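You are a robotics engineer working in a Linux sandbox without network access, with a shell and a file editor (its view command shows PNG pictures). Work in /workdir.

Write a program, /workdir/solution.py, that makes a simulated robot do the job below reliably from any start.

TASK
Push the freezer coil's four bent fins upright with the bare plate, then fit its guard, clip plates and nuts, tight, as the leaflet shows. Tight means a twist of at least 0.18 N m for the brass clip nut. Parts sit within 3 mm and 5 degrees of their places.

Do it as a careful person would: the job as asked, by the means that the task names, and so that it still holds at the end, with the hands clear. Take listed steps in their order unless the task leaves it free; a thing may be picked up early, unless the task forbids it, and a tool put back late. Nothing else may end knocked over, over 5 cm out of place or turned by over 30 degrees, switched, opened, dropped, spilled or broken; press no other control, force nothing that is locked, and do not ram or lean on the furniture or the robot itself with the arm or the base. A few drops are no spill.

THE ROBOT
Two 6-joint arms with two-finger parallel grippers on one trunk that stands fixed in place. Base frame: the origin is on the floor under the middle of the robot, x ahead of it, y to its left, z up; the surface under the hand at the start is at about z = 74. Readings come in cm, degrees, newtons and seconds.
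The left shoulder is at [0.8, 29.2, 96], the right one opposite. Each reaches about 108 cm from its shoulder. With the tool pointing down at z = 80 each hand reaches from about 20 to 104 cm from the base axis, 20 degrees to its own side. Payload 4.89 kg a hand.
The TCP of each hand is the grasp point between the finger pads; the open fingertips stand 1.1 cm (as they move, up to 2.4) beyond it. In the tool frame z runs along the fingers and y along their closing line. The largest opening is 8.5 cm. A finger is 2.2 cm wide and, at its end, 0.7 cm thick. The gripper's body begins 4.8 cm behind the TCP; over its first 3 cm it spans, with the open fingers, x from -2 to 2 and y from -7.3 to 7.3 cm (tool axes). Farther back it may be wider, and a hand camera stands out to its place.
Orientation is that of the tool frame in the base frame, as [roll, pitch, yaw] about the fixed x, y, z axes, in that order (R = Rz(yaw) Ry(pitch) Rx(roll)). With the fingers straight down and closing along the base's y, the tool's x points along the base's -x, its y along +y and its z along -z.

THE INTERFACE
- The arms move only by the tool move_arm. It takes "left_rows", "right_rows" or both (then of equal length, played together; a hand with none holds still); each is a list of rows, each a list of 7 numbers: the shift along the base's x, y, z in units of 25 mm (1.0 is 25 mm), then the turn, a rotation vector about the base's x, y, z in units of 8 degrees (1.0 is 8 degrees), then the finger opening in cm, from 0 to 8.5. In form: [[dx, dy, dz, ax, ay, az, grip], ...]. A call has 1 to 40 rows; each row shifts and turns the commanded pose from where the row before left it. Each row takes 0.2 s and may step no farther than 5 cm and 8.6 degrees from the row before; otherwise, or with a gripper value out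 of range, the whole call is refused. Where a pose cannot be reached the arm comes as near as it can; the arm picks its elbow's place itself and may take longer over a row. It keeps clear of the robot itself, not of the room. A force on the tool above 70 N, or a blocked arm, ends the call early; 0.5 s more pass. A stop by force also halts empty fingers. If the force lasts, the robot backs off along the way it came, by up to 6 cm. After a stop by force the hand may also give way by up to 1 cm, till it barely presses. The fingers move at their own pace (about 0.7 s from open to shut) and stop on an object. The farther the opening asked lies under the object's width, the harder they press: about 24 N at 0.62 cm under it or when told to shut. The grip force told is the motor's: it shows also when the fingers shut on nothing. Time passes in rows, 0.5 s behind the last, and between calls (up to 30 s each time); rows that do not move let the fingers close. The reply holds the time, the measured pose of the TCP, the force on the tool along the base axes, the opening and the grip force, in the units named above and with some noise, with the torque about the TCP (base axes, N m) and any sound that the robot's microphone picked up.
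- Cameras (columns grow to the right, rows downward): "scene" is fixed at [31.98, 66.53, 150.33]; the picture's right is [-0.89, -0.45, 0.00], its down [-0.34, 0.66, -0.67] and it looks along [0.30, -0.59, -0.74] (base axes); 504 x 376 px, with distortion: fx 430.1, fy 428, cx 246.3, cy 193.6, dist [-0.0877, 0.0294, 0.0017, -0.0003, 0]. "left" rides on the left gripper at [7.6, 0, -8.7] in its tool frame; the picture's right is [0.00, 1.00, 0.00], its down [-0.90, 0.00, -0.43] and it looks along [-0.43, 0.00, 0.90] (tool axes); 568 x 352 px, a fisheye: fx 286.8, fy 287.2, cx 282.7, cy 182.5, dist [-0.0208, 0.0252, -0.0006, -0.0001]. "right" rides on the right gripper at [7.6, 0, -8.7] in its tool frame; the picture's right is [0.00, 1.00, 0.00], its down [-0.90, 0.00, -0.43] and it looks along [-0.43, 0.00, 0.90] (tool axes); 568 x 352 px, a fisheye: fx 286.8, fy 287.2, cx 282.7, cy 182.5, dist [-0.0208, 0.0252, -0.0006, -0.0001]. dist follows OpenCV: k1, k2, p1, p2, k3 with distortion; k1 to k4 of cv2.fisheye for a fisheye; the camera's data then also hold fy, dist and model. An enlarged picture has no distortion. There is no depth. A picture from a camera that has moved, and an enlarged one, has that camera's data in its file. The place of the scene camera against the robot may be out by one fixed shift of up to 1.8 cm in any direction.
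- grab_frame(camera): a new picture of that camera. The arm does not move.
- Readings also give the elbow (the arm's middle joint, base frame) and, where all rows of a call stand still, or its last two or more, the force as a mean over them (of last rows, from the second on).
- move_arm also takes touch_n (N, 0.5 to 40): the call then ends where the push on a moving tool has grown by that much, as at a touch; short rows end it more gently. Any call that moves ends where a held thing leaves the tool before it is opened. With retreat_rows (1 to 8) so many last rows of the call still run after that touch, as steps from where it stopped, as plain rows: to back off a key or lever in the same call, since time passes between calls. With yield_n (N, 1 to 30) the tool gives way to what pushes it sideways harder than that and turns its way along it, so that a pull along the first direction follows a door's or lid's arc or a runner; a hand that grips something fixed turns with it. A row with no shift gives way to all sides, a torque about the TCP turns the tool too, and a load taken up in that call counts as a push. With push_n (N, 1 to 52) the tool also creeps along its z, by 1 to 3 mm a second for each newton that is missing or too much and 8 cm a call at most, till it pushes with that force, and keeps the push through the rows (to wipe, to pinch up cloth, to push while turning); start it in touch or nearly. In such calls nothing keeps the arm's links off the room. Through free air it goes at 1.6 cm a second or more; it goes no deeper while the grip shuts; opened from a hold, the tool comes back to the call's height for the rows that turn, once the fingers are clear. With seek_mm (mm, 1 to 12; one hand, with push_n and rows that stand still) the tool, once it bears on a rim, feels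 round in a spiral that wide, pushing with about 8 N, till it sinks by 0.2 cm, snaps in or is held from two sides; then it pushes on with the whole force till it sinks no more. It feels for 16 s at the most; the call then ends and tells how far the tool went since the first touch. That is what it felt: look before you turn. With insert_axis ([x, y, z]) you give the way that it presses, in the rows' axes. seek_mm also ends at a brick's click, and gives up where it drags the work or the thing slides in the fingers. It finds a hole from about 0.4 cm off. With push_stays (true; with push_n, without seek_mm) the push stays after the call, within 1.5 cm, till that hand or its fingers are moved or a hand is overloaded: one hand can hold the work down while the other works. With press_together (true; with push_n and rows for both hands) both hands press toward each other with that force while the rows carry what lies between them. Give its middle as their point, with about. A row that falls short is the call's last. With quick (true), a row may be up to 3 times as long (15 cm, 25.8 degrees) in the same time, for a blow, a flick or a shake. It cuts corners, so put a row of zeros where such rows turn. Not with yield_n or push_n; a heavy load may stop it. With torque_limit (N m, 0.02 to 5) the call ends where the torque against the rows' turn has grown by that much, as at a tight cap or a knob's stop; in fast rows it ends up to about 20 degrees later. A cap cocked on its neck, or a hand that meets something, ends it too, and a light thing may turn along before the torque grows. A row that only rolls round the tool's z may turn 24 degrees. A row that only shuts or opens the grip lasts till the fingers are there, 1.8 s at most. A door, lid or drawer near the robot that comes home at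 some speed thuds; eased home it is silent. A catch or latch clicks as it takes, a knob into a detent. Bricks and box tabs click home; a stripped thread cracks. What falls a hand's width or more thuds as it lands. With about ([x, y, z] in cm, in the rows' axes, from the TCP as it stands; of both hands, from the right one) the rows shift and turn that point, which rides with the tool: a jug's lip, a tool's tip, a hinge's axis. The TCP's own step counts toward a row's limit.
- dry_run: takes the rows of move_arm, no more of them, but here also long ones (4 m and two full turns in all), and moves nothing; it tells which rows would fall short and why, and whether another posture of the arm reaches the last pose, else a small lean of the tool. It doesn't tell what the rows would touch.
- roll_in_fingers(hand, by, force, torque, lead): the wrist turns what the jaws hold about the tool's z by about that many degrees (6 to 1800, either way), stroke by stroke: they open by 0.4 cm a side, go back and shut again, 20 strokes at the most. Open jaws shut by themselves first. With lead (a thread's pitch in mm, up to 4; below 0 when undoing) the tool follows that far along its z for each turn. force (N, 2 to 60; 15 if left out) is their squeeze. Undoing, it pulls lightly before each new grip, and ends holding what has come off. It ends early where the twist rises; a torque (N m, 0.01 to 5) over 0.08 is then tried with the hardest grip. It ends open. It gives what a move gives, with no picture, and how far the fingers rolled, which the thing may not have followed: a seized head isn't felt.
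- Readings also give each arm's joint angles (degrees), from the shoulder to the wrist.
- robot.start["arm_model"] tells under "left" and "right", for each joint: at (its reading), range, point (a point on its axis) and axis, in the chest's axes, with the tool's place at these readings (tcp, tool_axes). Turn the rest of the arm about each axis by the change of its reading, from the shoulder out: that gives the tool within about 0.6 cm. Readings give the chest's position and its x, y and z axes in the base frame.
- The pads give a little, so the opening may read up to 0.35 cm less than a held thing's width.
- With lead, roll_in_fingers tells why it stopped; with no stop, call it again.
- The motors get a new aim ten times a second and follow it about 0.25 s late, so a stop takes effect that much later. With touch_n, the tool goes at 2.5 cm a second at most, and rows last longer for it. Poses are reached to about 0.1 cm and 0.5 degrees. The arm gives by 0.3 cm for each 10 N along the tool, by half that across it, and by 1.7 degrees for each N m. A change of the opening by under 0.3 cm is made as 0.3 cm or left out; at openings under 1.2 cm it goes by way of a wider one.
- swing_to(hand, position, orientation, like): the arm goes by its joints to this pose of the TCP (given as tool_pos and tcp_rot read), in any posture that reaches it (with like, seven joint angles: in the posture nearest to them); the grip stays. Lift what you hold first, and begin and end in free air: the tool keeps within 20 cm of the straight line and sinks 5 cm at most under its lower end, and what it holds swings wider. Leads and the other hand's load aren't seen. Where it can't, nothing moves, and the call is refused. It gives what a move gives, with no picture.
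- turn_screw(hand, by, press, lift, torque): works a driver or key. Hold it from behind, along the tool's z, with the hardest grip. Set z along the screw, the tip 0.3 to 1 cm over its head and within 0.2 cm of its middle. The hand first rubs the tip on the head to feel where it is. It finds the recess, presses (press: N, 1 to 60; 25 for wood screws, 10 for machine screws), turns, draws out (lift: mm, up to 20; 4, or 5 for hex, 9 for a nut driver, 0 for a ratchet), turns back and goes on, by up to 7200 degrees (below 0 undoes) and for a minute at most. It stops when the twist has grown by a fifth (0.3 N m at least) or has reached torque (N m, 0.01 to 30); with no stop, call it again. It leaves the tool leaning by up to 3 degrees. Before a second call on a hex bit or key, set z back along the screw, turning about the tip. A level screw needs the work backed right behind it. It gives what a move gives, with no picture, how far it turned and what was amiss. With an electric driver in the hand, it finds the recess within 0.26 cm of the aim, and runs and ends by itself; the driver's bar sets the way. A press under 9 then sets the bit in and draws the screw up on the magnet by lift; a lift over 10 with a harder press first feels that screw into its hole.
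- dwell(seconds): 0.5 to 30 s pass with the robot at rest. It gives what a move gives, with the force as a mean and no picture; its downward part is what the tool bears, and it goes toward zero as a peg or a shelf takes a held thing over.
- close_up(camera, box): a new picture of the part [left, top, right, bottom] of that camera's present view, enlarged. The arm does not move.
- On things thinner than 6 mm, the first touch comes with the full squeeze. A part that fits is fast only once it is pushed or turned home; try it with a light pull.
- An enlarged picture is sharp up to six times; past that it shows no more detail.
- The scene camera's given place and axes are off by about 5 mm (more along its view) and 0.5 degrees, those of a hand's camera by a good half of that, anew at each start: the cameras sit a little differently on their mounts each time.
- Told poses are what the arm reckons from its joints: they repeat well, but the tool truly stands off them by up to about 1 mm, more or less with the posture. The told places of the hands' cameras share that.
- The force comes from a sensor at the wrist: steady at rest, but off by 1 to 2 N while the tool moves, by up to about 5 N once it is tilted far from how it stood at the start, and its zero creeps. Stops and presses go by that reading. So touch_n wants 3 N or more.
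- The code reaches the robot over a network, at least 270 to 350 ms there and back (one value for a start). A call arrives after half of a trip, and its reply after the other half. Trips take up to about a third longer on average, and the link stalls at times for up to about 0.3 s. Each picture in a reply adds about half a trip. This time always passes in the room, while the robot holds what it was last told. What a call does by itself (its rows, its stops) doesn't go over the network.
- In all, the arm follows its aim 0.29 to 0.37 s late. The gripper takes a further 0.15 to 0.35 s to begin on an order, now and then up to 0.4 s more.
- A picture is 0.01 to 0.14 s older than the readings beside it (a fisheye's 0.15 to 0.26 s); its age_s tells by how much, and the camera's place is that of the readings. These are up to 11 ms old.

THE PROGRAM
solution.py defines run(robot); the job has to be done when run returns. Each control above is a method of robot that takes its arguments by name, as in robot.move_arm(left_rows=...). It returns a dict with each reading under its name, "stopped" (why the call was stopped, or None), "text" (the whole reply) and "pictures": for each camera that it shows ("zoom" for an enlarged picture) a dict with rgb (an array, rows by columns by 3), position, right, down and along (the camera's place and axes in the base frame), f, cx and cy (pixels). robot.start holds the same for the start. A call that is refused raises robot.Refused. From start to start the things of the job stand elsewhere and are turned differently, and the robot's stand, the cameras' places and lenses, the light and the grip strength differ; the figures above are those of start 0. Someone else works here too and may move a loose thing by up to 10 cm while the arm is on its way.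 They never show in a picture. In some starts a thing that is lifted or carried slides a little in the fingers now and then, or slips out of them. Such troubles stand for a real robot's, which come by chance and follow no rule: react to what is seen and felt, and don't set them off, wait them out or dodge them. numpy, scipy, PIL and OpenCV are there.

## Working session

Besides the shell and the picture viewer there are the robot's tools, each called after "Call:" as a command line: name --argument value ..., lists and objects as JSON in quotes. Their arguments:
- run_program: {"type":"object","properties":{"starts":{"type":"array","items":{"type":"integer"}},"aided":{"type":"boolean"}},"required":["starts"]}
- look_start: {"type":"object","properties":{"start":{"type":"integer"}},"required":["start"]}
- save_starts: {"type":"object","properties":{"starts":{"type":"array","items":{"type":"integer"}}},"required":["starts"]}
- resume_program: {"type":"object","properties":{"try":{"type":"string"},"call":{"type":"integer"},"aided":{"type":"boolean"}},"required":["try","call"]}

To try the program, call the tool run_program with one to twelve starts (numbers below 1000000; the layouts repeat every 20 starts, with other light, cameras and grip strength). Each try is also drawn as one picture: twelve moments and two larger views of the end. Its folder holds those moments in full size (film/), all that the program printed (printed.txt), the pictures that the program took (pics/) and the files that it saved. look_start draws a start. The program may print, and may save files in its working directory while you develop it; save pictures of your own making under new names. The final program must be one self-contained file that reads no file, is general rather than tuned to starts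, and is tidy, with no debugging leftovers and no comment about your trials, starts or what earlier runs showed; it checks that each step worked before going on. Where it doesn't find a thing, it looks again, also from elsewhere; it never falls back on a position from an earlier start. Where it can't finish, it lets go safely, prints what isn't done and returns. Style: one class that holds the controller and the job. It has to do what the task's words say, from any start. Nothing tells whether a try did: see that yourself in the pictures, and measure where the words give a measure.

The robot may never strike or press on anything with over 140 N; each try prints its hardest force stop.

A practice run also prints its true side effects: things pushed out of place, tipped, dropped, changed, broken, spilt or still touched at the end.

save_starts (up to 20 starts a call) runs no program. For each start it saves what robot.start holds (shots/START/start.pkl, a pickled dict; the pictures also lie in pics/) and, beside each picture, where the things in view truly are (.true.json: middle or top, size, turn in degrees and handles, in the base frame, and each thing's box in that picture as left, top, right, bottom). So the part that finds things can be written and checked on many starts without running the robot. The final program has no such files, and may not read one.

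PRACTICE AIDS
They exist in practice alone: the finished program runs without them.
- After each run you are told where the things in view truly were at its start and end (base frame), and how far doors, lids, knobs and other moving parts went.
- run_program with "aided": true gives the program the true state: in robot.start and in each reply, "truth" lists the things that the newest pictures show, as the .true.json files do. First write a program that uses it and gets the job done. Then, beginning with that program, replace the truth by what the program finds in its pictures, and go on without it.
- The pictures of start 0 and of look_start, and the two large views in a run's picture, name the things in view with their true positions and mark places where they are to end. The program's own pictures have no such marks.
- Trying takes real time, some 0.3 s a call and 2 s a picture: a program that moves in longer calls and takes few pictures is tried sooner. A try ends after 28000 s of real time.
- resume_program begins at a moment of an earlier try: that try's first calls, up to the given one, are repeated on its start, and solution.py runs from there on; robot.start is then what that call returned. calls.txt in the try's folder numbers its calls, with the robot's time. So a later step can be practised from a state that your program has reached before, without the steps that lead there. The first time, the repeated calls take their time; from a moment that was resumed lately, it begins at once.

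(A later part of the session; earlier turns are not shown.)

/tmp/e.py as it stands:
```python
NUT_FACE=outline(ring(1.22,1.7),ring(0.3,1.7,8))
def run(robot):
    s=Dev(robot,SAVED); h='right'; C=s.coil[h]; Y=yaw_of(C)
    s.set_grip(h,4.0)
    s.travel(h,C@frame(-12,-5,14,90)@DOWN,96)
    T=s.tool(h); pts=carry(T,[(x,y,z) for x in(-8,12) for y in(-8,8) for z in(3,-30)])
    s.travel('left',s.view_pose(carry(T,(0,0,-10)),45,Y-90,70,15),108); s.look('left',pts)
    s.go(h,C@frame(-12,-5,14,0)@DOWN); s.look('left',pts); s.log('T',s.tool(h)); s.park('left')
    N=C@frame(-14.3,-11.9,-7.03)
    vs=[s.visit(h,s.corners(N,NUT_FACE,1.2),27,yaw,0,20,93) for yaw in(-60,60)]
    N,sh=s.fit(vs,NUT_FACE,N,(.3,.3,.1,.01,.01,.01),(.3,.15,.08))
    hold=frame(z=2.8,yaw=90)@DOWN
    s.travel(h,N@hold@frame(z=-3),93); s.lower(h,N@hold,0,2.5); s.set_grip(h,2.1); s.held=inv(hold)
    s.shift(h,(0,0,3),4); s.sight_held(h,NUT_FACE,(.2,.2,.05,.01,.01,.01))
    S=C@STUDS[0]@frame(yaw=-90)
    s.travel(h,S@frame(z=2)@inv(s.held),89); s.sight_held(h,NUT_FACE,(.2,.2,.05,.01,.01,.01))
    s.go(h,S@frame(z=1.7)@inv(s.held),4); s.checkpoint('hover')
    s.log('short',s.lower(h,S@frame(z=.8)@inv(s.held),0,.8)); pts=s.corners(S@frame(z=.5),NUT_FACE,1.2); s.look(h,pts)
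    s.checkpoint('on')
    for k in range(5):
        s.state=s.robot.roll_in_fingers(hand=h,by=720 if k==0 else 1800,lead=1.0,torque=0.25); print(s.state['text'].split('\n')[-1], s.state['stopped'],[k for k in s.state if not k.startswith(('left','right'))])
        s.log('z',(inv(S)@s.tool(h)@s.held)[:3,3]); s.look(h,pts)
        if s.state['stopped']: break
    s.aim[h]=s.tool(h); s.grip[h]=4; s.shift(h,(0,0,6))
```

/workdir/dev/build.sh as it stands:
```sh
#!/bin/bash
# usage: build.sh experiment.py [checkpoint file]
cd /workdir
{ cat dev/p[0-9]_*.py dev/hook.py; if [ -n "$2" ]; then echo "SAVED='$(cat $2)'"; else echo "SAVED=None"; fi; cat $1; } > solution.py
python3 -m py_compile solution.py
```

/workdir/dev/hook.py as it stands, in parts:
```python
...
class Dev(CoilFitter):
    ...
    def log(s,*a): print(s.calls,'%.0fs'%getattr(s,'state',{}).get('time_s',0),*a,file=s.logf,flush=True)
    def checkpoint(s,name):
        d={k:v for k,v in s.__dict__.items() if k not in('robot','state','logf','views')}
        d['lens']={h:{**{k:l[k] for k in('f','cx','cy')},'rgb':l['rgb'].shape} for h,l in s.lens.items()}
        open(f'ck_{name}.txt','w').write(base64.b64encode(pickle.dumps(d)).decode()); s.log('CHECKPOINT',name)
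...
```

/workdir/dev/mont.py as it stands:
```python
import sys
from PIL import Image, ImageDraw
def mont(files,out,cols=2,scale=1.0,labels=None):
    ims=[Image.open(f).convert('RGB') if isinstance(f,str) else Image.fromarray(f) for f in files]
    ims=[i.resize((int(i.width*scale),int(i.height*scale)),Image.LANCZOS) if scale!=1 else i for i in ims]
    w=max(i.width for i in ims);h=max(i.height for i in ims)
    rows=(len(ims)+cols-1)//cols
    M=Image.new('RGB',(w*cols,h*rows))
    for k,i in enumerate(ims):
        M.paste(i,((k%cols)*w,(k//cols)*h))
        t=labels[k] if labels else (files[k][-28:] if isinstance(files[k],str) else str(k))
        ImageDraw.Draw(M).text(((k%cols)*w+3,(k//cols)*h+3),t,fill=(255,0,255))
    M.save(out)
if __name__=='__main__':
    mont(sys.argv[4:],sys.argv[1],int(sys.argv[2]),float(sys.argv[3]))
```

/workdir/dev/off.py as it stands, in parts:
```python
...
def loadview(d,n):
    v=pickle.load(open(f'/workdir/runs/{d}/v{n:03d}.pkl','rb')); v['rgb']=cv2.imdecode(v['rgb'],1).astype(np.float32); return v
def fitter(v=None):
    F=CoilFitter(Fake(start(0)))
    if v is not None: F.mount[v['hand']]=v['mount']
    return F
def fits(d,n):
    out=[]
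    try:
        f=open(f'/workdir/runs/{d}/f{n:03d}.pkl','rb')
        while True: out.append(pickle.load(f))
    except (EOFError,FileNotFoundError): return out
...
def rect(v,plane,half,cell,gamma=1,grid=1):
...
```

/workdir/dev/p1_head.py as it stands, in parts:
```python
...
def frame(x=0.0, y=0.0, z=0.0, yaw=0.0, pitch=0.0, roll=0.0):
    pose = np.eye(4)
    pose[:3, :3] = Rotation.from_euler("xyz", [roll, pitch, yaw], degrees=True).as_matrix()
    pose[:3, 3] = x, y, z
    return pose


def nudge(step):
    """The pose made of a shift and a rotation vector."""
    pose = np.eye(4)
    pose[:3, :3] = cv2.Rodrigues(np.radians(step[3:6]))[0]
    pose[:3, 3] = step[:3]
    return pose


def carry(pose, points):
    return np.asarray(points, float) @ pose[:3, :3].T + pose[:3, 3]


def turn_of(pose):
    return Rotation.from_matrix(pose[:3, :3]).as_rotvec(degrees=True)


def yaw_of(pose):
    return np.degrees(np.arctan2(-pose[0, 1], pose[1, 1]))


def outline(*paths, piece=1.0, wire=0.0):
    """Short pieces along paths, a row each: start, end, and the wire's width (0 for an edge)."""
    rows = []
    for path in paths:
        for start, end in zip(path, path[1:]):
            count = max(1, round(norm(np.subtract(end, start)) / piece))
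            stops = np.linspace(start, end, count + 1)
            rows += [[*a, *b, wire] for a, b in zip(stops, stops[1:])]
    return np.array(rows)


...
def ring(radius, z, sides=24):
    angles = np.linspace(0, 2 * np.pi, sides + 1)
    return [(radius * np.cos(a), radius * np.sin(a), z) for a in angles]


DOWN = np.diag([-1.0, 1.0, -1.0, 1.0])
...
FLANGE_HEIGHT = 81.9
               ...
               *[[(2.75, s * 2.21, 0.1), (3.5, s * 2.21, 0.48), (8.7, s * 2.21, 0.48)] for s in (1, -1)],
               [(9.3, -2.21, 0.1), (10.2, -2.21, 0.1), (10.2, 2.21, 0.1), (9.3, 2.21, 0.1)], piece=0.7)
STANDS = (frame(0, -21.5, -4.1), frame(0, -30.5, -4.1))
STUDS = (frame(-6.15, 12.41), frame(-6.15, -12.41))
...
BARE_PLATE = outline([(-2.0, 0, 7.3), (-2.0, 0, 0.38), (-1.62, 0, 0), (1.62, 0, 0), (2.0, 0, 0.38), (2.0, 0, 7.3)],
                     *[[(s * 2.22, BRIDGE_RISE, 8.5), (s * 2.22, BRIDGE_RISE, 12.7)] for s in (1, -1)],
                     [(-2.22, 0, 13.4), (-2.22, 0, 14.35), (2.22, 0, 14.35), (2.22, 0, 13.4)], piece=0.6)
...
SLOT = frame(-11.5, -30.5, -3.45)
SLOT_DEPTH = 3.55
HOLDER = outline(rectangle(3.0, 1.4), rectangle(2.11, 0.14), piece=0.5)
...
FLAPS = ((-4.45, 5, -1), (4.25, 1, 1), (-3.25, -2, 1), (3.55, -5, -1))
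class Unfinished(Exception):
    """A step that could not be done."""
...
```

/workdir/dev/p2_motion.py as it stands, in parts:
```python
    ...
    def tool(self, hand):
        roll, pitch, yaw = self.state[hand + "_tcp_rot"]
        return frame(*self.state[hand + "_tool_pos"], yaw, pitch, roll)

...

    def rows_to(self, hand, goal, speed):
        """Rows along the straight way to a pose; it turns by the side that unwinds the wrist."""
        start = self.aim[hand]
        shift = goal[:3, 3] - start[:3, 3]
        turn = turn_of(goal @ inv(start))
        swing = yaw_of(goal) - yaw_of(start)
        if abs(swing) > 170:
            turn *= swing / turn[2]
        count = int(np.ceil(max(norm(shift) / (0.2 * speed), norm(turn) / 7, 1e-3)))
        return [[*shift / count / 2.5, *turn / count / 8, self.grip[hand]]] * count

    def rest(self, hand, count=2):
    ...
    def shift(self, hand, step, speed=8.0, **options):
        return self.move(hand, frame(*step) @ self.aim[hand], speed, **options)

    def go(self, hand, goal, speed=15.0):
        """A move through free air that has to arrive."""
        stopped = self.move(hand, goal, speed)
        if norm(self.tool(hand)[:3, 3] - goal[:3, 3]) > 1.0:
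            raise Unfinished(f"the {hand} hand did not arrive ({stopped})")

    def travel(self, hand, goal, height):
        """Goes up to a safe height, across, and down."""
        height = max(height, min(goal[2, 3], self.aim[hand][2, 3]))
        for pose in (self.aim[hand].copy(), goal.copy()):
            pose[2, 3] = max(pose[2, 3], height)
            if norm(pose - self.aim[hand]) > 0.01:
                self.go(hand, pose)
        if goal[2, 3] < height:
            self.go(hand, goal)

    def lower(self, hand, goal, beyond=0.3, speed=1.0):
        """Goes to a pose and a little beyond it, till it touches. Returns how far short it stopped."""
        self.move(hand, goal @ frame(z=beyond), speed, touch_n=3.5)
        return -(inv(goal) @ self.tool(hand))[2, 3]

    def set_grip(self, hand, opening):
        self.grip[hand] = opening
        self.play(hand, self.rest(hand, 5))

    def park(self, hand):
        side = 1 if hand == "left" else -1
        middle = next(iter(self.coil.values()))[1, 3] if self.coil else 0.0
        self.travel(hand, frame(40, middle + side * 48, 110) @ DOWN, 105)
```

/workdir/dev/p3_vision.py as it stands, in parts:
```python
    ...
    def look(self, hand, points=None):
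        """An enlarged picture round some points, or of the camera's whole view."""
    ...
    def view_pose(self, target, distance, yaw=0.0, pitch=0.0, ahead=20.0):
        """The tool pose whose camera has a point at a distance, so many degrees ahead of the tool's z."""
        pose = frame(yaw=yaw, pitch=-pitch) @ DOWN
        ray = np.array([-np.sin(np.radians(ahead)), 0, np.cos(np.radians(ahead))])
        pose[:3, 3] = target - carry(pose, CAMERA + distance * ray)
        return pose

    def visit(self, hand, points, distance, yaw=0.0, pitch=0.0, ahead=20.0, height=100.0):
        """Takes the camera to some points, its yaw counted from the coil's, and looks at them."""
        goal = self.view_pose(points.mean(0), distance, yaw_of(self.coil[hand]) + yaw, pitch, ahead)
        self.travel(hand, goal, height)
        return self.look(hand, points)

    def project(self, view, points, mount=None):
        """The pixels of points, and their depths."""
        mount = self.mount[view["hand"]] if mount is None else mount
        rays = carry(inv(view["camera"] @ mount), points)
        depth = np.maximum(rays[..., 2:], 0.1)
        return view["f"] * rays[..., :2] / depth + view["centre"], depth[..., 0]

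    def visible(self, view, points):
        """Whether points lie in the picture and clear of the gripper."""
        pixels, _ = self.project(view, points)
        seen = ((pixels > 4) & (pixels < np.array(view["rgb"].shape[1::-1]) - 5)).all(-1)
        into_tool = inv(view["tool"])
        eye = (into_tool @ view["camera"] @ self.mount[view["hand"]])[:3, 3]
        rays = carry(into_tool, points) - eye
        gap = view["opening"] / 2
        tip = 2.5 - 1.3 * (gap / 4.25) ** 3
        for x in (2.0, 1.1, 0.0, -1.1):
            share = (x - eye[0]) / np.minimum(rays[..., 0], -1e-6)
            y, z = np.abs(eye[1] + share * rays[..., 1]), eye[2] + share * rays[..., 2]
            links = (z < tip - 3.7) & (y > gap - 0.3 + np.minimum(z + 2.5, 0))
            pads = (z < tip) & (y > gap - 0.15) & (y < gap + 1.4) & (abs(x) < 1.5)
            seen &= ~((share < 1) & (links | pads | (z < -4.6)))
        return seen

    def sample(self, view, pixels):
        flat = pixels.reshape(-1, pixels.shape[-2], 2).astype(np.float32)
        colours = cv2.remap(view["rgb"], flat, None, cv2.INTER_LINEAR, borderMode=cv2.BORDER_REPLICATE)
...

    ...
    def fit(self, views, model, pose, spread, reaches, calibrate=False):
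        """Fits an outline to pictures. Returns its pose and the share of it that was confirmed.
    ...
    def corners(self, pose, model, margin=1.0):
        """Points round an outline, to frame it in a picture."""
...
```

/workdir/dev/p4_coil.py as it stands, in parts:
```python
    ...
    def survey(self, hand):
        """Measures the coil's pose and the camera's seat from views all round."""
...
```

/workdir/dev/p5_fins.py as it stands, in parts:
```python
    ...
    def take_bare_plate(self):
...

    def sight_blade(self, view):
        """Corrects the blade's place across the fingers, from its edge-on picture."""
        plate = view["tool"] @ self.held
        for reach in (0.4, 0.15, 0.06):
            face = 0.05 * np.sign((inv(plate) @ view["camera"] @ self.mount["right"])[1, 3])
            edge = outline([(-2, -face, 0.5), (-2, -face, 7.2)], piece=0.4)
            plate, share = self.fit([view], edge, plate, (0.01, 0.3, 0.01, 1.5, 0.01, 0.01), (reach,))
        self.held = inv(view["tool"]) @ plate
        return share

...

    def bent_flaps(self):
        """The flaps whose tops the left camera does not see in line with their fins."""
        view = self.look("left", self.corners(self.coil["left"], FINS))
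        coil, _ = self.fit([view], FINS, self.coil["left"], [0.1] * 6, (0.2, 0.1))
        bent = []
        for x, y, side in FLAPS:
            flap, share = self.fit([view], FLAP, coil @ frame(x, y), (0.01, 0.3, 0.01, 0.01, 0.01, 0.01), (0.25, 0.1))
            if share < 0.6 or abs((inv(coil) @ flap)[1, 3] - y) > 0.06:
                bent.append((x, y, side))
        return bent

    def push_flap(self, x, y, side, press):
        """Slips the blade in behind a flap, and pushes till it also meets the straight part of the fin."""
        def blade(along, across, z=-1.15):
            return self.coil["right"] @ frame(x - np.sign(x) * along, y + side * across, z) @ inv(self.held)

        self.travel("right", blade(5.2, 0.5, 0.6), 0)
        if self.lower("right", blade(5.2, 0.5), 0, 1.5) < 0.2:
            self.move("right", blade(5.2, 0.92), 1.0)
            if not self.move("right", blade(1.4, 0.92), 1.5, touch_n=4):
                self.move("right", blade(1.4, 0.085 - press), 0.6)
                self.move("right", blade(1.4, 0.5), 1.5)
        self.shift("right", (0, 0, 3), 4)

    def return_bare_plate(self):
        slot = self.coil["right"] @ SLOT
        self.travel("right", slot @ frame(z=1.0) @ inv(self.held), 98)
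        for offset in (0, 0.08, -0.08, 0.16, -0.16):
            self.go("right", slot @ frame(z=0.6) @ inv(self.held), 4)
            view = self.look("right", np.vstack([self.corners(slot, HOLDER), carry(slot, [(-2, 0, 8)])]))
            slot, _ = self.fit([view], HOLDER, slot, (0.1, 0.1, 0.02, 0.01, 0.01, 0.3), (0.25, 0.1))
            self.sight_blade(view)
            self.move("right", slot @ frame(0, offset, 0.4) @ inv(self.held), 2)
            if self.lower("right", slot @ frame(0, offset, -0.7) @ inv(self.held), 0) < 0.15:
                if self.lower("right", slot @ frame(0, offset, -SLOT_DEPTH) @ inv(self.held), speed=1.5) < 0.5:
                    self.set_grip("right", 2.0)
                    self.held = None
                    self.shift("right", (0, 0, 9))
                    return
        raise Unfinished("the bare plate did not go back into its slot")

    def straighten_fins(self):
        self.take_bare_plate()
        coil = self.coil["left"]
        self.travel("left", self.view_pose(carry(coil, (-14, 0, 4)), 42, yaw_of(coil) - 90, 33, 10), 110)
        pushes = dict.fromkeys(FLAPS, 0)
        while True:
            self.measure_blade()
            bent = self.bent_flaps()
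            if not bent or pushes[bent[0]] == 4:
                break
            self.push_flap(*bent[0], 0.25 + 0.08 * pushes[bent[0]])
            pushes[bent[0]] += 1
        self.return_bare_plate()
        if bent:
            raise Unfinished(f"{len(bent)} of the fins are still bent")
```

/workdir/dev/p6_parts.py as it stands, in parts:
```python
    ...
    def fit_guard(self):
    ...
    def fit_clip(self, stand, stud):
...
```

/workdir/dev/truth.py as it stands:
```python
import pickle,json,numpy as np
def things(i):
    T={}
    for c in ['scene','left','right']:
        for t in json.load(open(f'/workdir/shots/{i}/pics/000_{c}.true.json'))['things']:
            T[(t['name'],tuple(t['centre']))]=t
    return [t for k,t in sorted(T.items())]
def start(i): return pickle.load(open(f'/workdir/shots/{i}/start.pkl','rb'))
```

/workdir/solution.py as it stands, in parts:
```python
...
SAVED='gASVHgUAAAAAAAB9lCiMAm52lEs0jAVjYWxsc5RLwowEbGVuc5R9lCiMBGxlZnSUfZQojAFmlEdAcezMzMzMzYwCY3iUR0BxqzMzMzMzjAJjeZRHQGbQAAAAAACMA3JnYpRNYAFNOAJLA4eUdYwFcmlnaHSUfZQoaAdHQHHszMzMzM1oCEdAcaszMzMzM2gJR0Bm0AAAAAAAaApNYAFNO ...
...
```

View /tmp/a.png

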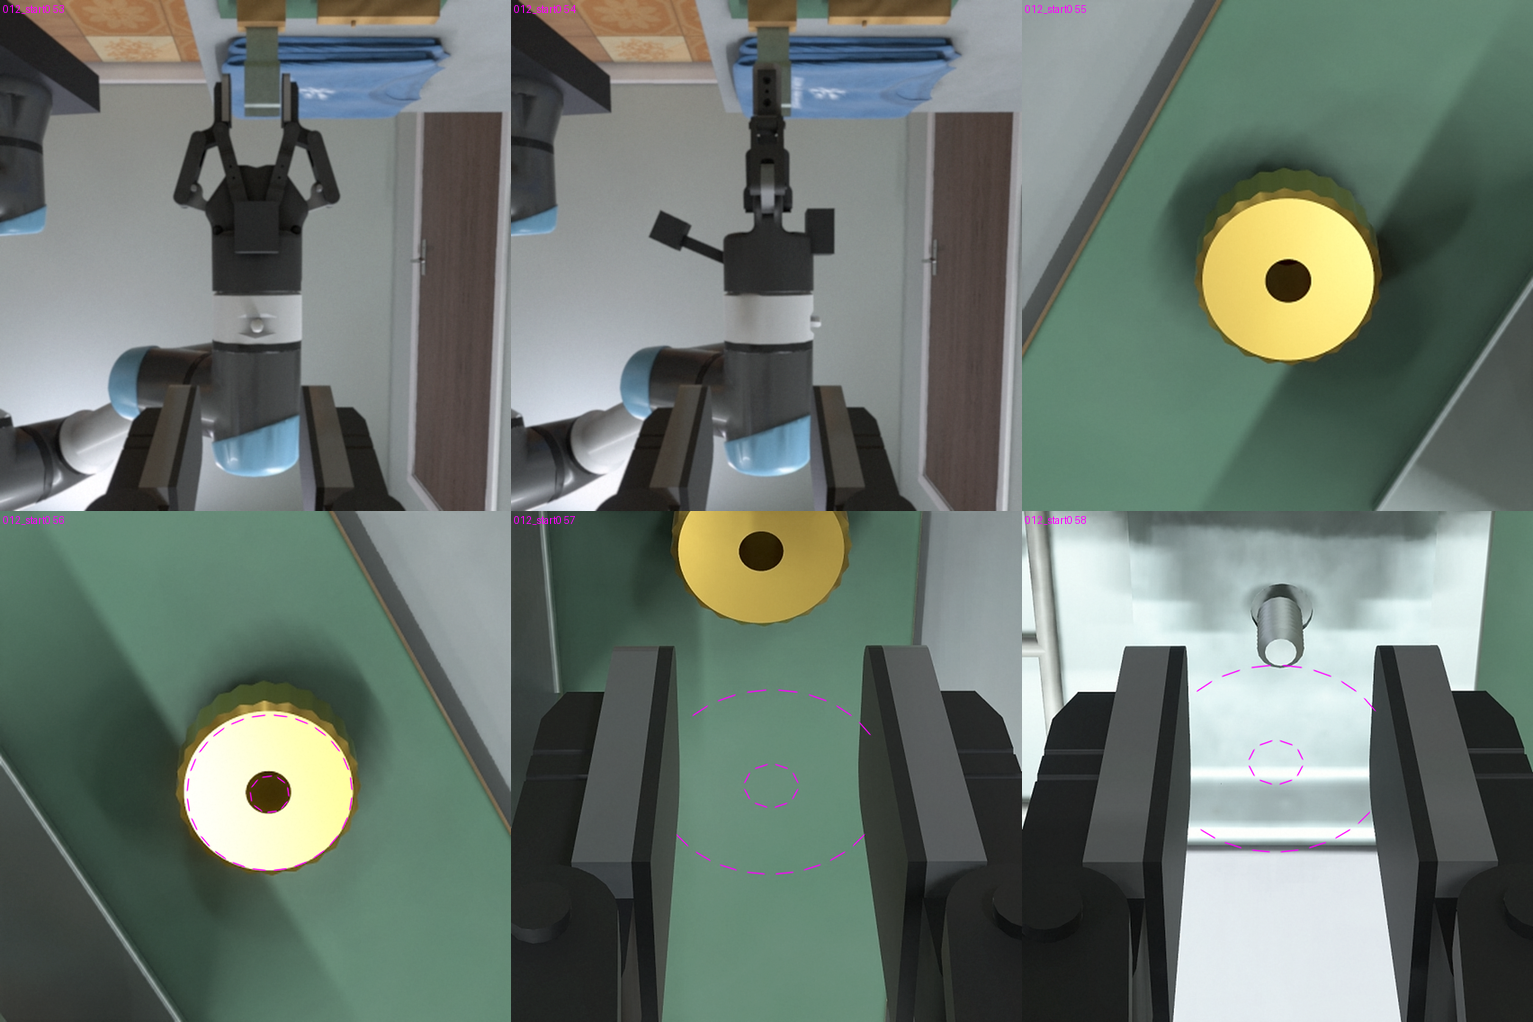

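```bash
cd /workdir; cat > /tmp/s.py <<'E'
exec(open('/workdir/dev/off.py').read())
d='012_start0'
v=loadview(d,55);C=v['coil']
ims=[]
for n,yaw,pl in((53,90,frame(yaw=90,roll=90)),(54,0,frame(roll=90))):
    v=loadview(d,n);T=C@frame(-12,-5,14,yaw)@DOWN
    ims.append(rect(v,T@frame(z=-11)@pl,(12,15),.04,gamma=.6,grid=2))
vs=[loadview(d,n) for n in(55,56)];F=fitter(vs[0])
for r,q in((1.25,.35),(1.27,.34),(1.23,.33)):
  M=outline(ring(r,1.7),ring(q,1.7,8))
  N,sh=F.fit(vs,M,C@frame(-14.3,-11.9,-7.03),(.3,.3,.3,.01,.01,.01),(.3,.15,.08,.04));print(r,q,sh,(inv(C)@N)[:3,3])
ims.append(rect(vs[0],N@frame(z=1.7),(1.8,2.2),.006,grid=.25))
mont(ims,'/tmp/a.png',3,.9)
E
python3 /tmp/s.py
```

```text
1.25 0.35 1.0 [-14.28 -11.86  -6.94]
1.27 0.34 1.0 [-14.28 -11.86  -6.97]
1.23 0.33 0.671875 [-14.3  -11.87  -6.87]
```

View /tmp/a.png

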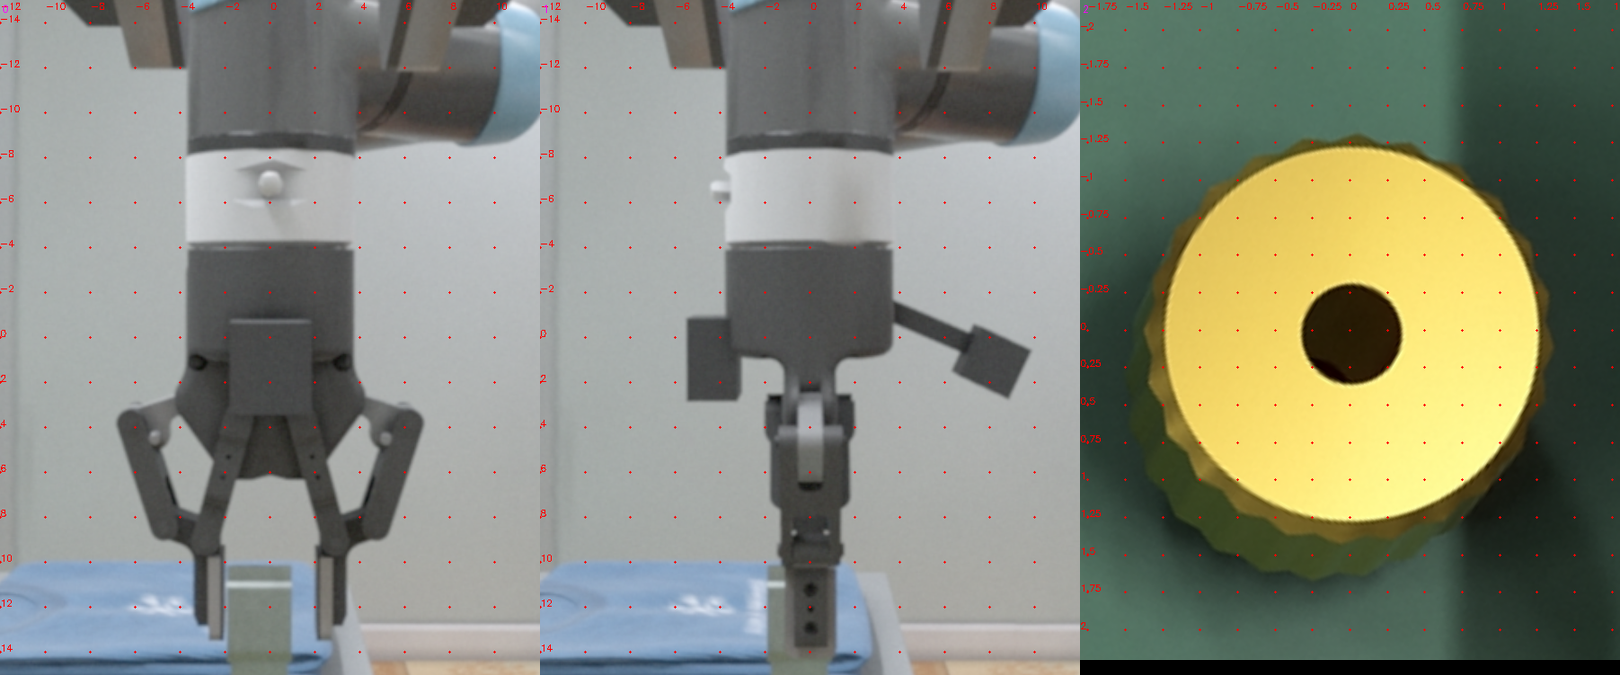

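```bash
cd /workdir/dev; python3 - <<'E'
s=open('/tmp/e.py').read()
a=s.index("    s.travel(h,C@frame(-12,-5,14,90)");b=s.index("    N=C@")
s=s[:a]+s[b:]
s=s.replace("ring(1.22,1.7),ring(0.3,1.7,8)","ring(1.25,1.7),ring(0.335,1.7,8)").replace("frame(z=2.8,yaw=90)","frame(z=2.8)").replace("@frame(yaw=-90)","")
open('/tmp/e.py','w').write(s)
E
./build.sh /tmp/e.py runs/011_start0/ck_clips.txt
```

```text
(no output)
```

Call:
resume_program --try "011_start0" --call 194

```text
start 0: the program ran to its end; ended at 600 s after 25 calls; force stops 0; side effects: none; picture: runs/013_start0/film.png
truly, at the start (base frame, cm): wire guard middle [72.1, 32.7, 76.2], turned -97.0 degrees; padded clip plate middle [65.1, -24.5, 78.0], turned -9.0 degrees; padded clip plate middle [63.7, -33.3, 78.0], turned -9.0 degrees; brass clip nut middle [74.4, -32.6, 74.8], turned -55.0 degrees; brass clip nut middle [49.6, -12.2, 75.7], turned -172.0 degrees; standing bare plate middle [49.4, -30.7, 82.1], turned 81.0 degrees; first bent freezer fin middle [61.9, 2.6, 80.7], turned to 22.0 degrees (shut 0.0, open 33.0); third bent freezer fin middle [62.1, -3.9, 80.7], turned to 22.0 degrees (shut 0.0, open 33.0); second bent freezer fin middle [70.0, -2.1, 80.7], turned to 22.0 degrees (shut 0.0, open 33.0); freezer coil middle [65.6, -2.7, 78.9], turned -99.0 degrees; fourth bent freezer fin middle [68.2, -8.6, 80.7], turned to 22.0 degrees (shut 0.0, open 33.0); folded work shirt middle [56.8, -59.5, 76.9], turned -98.0 degrees; green kit board middle [63.1, -2.4, 76.2], turned -99.0 degrees; folded work shirt middle [58.6, -59.2, 74.9], turned -100.0 degrees; freezer coil leaflet middle [92.5, 0.3, 87.3], turned -96.0 degrees
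truly, at the end (base frame, cm): wire guard middle [65.5, -2.7, 83.2], turned -99.0 degrees; padded clip plate middle [64.3, 10.0, 82.2], turned -9.0 degrees; padded clip plate middle [60.4, -14.5, 82.2], turned -9.0 degrees; brass clip nut middle [74.4, -32.6, 74.8], turned -55.0 degrees; brass clip nut middle [61.4, 10.4, 82.9], turned 64.0 degrees; first bent freezer fin middle [61.9, 2.9, 80.7], turned to -0.0 degrees (shut 0.0, open 33.0); third bent freezer fin middle [62.0, -4.2, 80.7], turned to -0.3 degrees (shut 0.0, open 33.0); second bent freezer fin middle [69.9, -2.4, 80.7], turned to 0.1 degrees (shut 0.0, open 33.0); freezer coil middle [65.5, -2.8, 78.9], turned -99.0 degrees; fourth bent freezer fin middle [68.2, -8.2, 80.7], turned to -0.2 degrees (shut 0.0, open 33.0); green kit board middle [63.1, -2.3, 76.2], turned -99.0 degrees; freezer coil leaflet middle [92.5, 0.3, 87.3], turned -96.0 degrees; standing bare plate middle [49.5, -30.8, 82.1], turned 81.0 degrees
truly, parts that move: first bent freezer fin turns from 0 (shut) to 33 (open) degrees: 22 at the start, -0 to 22 on the way, -0 at the end; third bent freezer fin turns from 0 (shut) to 33 (open) degrees: 22 at the start, -0.3 to 22 on the way, -0.3 at the end; second bent freezer fin turns from 0 (shut) to 33 (open) degrees: 22 at the start, 0.1 to 22 on the way, 0.1 at the end; fourth bent freezer fin turns from 0 (shut) to 33 (open) degrees: 22 at the start, -0.2 to 22 on the way, -0.2 at the end
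strokes: 6 None ['stopped', 'text', 'time_s', 'chest position', 'chest axes', 'fingers rolled', 'strokes', 'pictures']
strokes: 7 None ['stopped', 'text', 'time_s', 'chest position', 'chest axes', 'fingers rolled', 'strokes', 'pictures']
stopped: the twist at the wrist rose to the torque asked for the twist at the wrist rose to the torque asked for ['stopped', 'text', 'time_s', 'chest position', 'chest axes', 'fingers rolled', 'strokes', 'pictures']
```

```bash
cd /workdir; cat runs/013_start0/log.txt | sed 's/stopped in row.*/STOP/' | cut -c1-330 | tail -32; ls runs/013_start0/v*
```

```text
197 390s look right 53
198 390s    . move r  [ 48.44 -13.6   93.18] [ 179.9    0.  -129.3] F [-0.3, 0.7, 0.5] T [-0.09, -0.05, -0.01] op 4.04 0.1  
199 395s look right 54
199 395s fit NUT_FACE [53, 54] share 0.94 at [ 49.54 -12.26  74.92] yaw -9.05 step [-0.01  0.03  0.1 ] [ 0. -0.  0.] 
200 395s    . move r  [ 49.54 -12.29  92.96] [180.   -0.2 171. ] F [-0.9, 0.0, 0.6] T [0.02, -0.14, 0.0] op 4.04 0.1  
201 399s    . move r  [ 49.5  -12.33  80.71] [180.   -0.2 171. ] F [-0.8, 0.3, 1.1] T [-0.03, -0.13, 0.01] op 4.04 0.0  
202 402s    . move r {'touch_n': 3.5} [ 49.56 -12.32  77.71] [180.   -0.1 171. ] F [-0.5, 0.5, 0.7] T [-0.06, -0.07, 0.01] op 4.04 0.0  
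203 404s    . move r  [ 49.56 -12.32  77.7 ] [180.   -0.2 171. ] F [-0.7, 0.4, 1.0] T [-0.06, -0.08, 0.01] op 2.64 18.2  
204 407s    . move r  [ 49.51 -12.29  80.73] [180.   -0.2 171. ] F [-0.4, 0.4, 0.2] T [-0.03, -0.05, -0.01] op 2.64 18.5  
205 409s look right 55
205 409s fit NUT_FACE [55] share 1.00 at [ 49.47 -12.27  77.98] yaw -9.00 step [-0.03  0.01  0.05] [-0. -0. -0.] 
206 409s    . move r  [ 49.52 -12.31  89.01] [180.   -0.2 171. ] F [-0.3, 0.1, -0.8] T [-0.01, -0.04, -0.01] op 2.64 18.5  
207 411s    . move r  [61.42 10.39 88.98] [180.   -0.2 171. ] F [-0.6, 0.2, 0.2] T [-0.01, -0.11, 0.0] op 2.64 18.7  
208 414s    . move r  [61.39 10.4  86.59] [180.   -0.1 171. ] F [0.0, 0.3, 0.5] T [-0.03, 0.0, -0.01] op 2.64 18.4  
209 416s look right 56
209 416s fit NUT_FACE [56] share 1.00 at [61.33 10.39 83.87] yaw -9.00 step [-0.02 -0.03  0.02] [-0. -0. -0.] 
210 416s    . move r  [61.5  10.44 86.27] [180.   -0.1 171. ] F [0.0, 0.5, 0.5] T [-0.05, -0.03, -0.01] op 2.64 19.0  
210 418s CHECKPOINT hover
211 418s    . move r {'touch_n': 3.5} [61.46 10.43 85.4 ] [180.   -0.2 171. ] F [0.2, 0.8, -0.9] T [-0.03, -0.01, 0.03] op 2.64 18.5 STOP
211 420s short 0.056870311538503415
212 420s look right 57
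212 420s CHECKPOINT on
213 420s    . roll r {'by': 720, 'lead': 1.0, 'torque': 0.25} [61.4  10.43 85.84] [179.9  -0.4 171. ] F [-0.3, 0.3, 0.5] T [-0.03, -0.04, -0.01] op 3.96 0.1  ['fingers rolled: 720.0', 'strokes: 6']
213 473s z [-0.09 -0.03  1.3 ]
214 473s look right 58
215 473s    . roll r {'by': 1800, 'lead': 1.0, 'torque': 0.25} [61.43 10.38 85.63] [-179.8   -0.7   61.4] F [-0.4, 0.4, 0.3] T [-0.05, -0.08, -0.02] op 4.04 0.2  ['fingers rolled: 1010.0', 'strokes: 7']
215 540s z [0.02 0.04 1.09]
216 540s look right 59
217 540s    . roll r {'by': 1800, 'lead': 1.0, 'torque': 0.25} [61.46 10.41 85.59] [ 179.3    0.4 -133.7] F [-0.1, 0.5, 0.3] T [-0.07, 0.01, 0.0] op 3.96 0.2 the twist at the wrist rose to the torque asked for ['fingers rolled: 542.0', 'strokes: 6', 'stopped: the twist at the wrist rose to the torque asked for']
217 597s z [ 0.01 -0.05  1.05]
218 597s look right 60
219 597s    . move r  [61.44 10.4  91.61] [ 179.3    0.4 -133.7] F [-0.3, 0.1, 0.0] T [0.0, -0.04, 0.0] op 3.96 0.0  
runs/013_start0/v053.pkl
runs/013_start0/v054.pkl
runs/013_start0/v055.pkl
runs/013_start0/v056.pkl
runs/013_start0/v057.pkl
runs/013_start0/v058.pkl
runs/013_start0/v059.pkl
runs/013_start0/v060.pkl
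```

```bash
cd /workdir; cat > /tmp/s.py <<'E'
exec(open('/workdir/dev/off.py').read())
ims=[]
for d,n in (('011_start0',41),('011_start0',42),('011_start0',46)):
    v=loadview(d,n);F=fitter(v);P=fits(d,n)[-1][2]
    if n==46: P=v['coil']@STUDS[0]
    ims.append(rect(v,P@frame(3,0,.6),(7.6,2.5),.012,grid=.5)); print((inv(P)@v['camera']@v['mount'])[:3,3])
mont(ims,'/tmp/a.png',1,1)
E
python3 /tmp/s.py
```

```text
[ 1.9  -0.23 24.34]
[-4.19 -0.29 10.66]
[ 2.08 -0.33 22.25]
```

View /tmp/a.png

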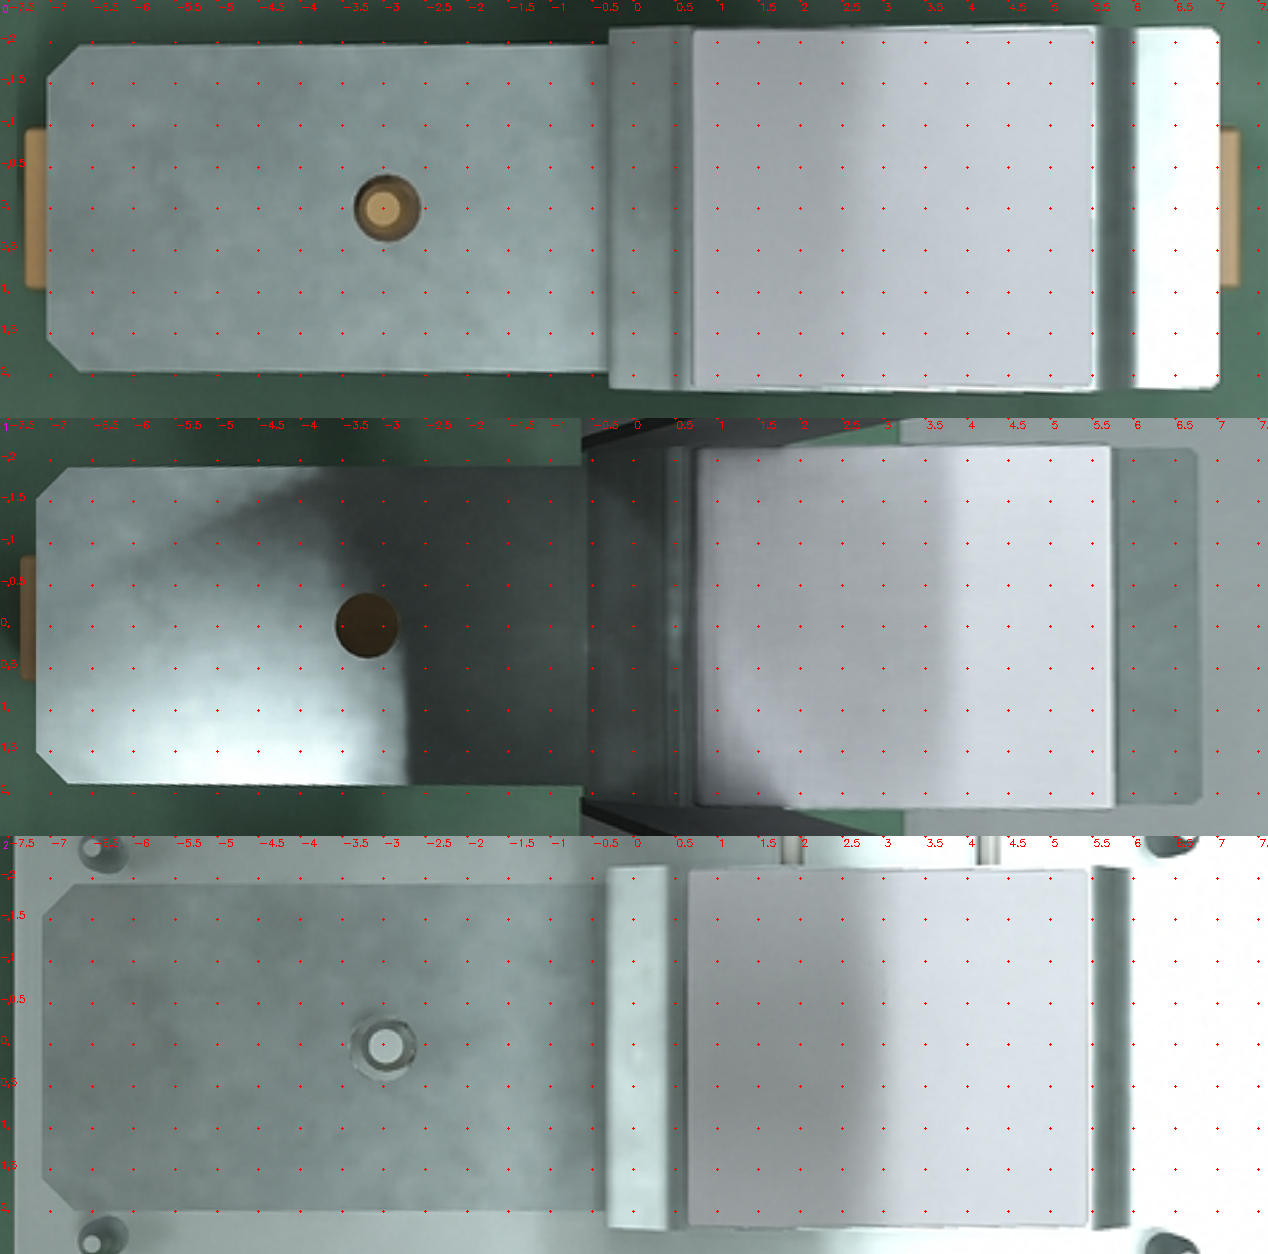

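```bash
cd /workdir/dev; python3 - <<'E'
import re
s=open('p1_head.py').read()
s=s.replace('''(9.3, 2.21, 0.1)], piece=0.7)''','''(9.3, 2.21, 0.1)],
               *[[(x, -2, 0.6), (x, 2, 0.6)] for x in (3.7, 8.5)], ring(0.4, 0.1, 6), piece=0.7)''')
s=s.replace('''def outline(''','''def wrap(angle):
    return (angle + 180) % 360 - 180


def outline(''')
open('p1_head.py','w').write(s)

s=open('p2_motion.py').read()
s=s.replace('''    def rows_to(self''','''    def wrist_yaw(self, hand, pose):
        """The arm's heading at a pose, and how far the wrist is turned from it."""
        side = 1 if hand == "left" else -1
        x, y = (pose @ frame(z=-25))[:2, 3] - [6, 42 * side]
        heading = np.degrees(np.arctan2(y, x) + side * np.arcsin(min(1, 13.4 / np.hypot(x, y))))
        return heading, wrap(yaw_of(pose) - heading)

    def rows_to(self''')
s=s.replace('''        swing = yaw_of(goal) - yaw_of(start)
        if abs(swing) > 170:
            turn *= swing / turn[2]
        count = int(np.ceil(max(norm(shift) / (0.2 * speed), norm(turn) / 7, 1e-3)))
        return [[*shift / count / 2.5, *turn / count / 8, self.grip[hand]]] * count
''','''        swing = sum(self.wrist_yaw(hand, goal)) - sum(self.wrist_yaw(hand, start))
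        tilt = turn_of(inv(frame(yaw=swing) @ start) @ goal)
        count = int(np.ceil(max(norm(shift) / (0.2 * speed), (abs(swing) + norm(tilt)) / 7.5, 1e-3)))
        way = [frame(yaw=swing * k) @ start @ nudge(np.r_[0, 0, 0, tilt * k]) for k in np.linspace(0, 1, count + 1)]
        return [[*shift / count / 2.5, *turn_of(b @ inv(a)) / 8, self.grip[hand]] for a, b in zip(way, way[1:])]
''').replace("        turn = turn_of(goal @ inv(start))\n","")
open('p2_motion.py','w').write(s)

s=open('p3_vision.py').read()
s=s.replace("(y > gap - 0.3 + np.minimum(z + 2.5, 0))","(y > np.interp(z, (-7.3, tip - 3.7), (0.5, gap - 0.15)))")
open('p3_vision.py','w').write(s)

s=open('p5_fins.py').read()
a=s.index("    def sight_blade");b=s.index("    def bent_flaps")
s=s[:a]+'''    def sight_blade(self):
        """Corrects the blade's place across the fingers, from its dark edge-on shape against a flange."""
        plate = self.tool("right") @ self.held
        view = self.look("right", carry(plate, [(-2, y, z) for y in (-1, 1) for z in (-1, 7.5)]))
        grey = cv2.GaussianBlur(np.log(view["rgb"] + 25), (0, 0), 1.2)
        slopes = {"rgb": np.gradient(grey, axis=1)}
        side = np.sign((inv(plate) @ view["camera"] @ self.mount["right"])[1, 3])
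        sides = np.array([np.linspace((-2, -0.05 * side, 0.5), (-2, -0.05 * side, 7), 20),
                          np.linspace((-1.5, 0.05 * side, 0), (1.4, 0.05 * side, 0), 20)])
        tries = [frame(0, y, 11, roll=roll) @ frame(z=-11)
                 for y in np.arange(-0.15, 0.16, 0.03) for roll in np.arange(-3, 3.01, 0.06)]
        pixels, _ = self.project(view, np.array([carry(plate @ step, sides) for step in tries]))
        edges = side * self.sample(slopes, pixels).mean(axis=(2, 3))
        contrast = edges[:, 1] - edges[:, 0]
        self.held = self.held @ tries[contrast.argmax()]
        self.log("blade", contrast.max(), edges[contrast.argmax()], side, tries[contrast.argmax()][:3, 3], self.held[:3, 3], turn_of(self.held @ DOWN))
        pickle.dump(("?", outline(*sides[:, ::19], piece=0.4), view["tool"] @ self.held), open(f'f{view["n"]:03d}.pkl', 'ab'))

    def measure_blade(self):
        """Shows the bare plate to both cameras, over the left flange, to learn how it sits in the fingers."""
        self.travel("right", self.coil["right"] @ frame(-1, 12.6, 2.5) @ inv(self.held), 0)
        self.sight_blade()
        across = self.coil["left"] @ inv(self.coil["right"]) @ self.tool("right")
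        view = self.look("left", self.corners(across @ self.held, BARE_PLATE, 2))
        plate, share = self.fit([view], BARE_PLATE, across @ self.held, (0.5, 0.01, 0.5, 0.05, 3, 0.05), (0.8, 0.4, 0.15))
        self.held = inv(across) @ plate
        if share < 0.3:
            raise Unfinished("the bare plate is not in the fingers")

'''+s[b:]
a=s.index("    def return_bare_plate")
s=s[:a]+'''    def return_bare_plate(self):
        slot = self.coil["right"] @ SLOT
        self.travel("right", slot @ frame(0, 0.8, 1.5) @ inv(self.held), 0)
        view = self.look("right", self.corners(slot, HOLDER))
        slot, _ = self.fit([view], HOLDER, slot, (0.2, 0.2, 0.02, 0.01, 0.01, 0.5), (0.4, 0.2, 0.1))
        for offset in (0, 0.1, -0.1, 0.2, -0.2):
            self.go("right", slot @ frame(0, offset, 0.4) @ inv(self.held), 3)
            if self.lower("right", slot @ frame(0, offset, -0.7) @ inv(self.held), 0) < 0.15:
                if self.lower("right", slot @ frame(0, offset, -SLOT_DEPTH) @ inv(self.held), speed=1.5) < 0.5:
                    self.set_grip("right", 2.0)
                    self.held = None
                    self.shift("right", (0, 0, 9))
                    return
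        raise Unfinished("the bare plate did not go back into its slot")

    def straighten_fins(self):
        self.take_bare_plate()
        coil = self.coil["left"]
        self.shift("right", (0, 0, 5))
        self.travel("left", self.view_pose(carry(coil, (-1, 12.6, 7)), 38, yaw_of(coil) - 90, 33, 10), 110)
        bent = FLAPS
        for press in (0.25, 0.33, 0.41):
            for flap in bent:
                self.measure_blade()
                self.push_flap(*flap, press)
            self.measure_blade()
            self.shift("right", carry(self.coil["right"], (-11, -20, 0)) - self.aim["right"][:3, 3] * [1, 1, 0] - [0, 0, FLANGE_HEIGHT], 15)
            bent = self.bent_flaps()
            if not bent:
                break
        self.return_bare_plate()
        if bent:
            raise Unfinished(f"{len(bent)} of the fins are still bent")

'''
s=s.replace('''self.shift("right", carry(self.coil["right"], (-11, -20, 0)) - self.aim["right"][:3, 3] * [1, 1, 0] - [0, 0, FLANGE_HEIGHT], 15)''','''self.go("right", self.coil["right"] @ frame(-11.5, -24, 2.5) @ inv(self.held))''')
s=s.replace('''self.travel("right", blade(5.2, 0.5, 0.6), 0)''','''self.travel("right", blade(5.2, 0.5, 0.8), 0)''').replace('self.shift("right", (0, 0, 3), 4)','self.shift("right", (0, 0, 3.5), 4)')
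open('p5_fins.py','w').write(s)
s=open('p2_motion.py').read()
s=s.replace("height = max(height, min(goal[2, 3], self.aim[hand][2, 3]))","height = max(height, goal[2, 3], self.aim[hand][2, 3])")
open('p2_motion.py','w').write(s)
E
python3 - <<'E'
exec(open('/workdir/dev/off.py').read())
L=[]
for i in range(20):
    T=things(i); c=[t for t in T if t['name']=='freezer coil'][0]
    L.append((c['centre'][:2],[t['centre'] for t in T if 'nut' in t['name']]))
open('/tmp/e.py','w').write(f"LAY={L}\n"+'''
def run(robot):
    s=Dev(robot,SAVED)
    try:
        s.park('right'); s.survey('left'); s.park('left'); s.survey('right'); s.checkpoint('survey')
        s.straighten_fins(); s.park('right'); s.checkpoint('fins')
        s.fit_guard(); s.park('left'); s.checkpoint('guard')
        for a,b in zip(STANDS,STUDS): s.fit_clip(a,b)
        s.checkpoint('clips')
        h='right';C=s.coil[h]; s.set_grip(h,4); s.log('NUTVIEWS')
        for x,y in((-15,-4),(-13,-24),(5,-29)):
            s.visit(h,carry(C,[(x+a,y+b,-6) for a in(-13,13) for b in(-14,14)]),32,0,0,8,95)
        for p in min(LAY,key=lambda l:norm(C[:2,3]-l[0]))[1]:
            pts=np.array(p)+[(a,b,0) for a in(-2.5,2.5) for b in(-2.5,2.5)]
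            for yaw in(0,90): s.visit(h,pts,28,yaw,8,22,93)
    except Unfinished as e: print('UNFINISHED',e)
''')
E
./build.sh /tmp/e.py
```

```text
(no output)
```

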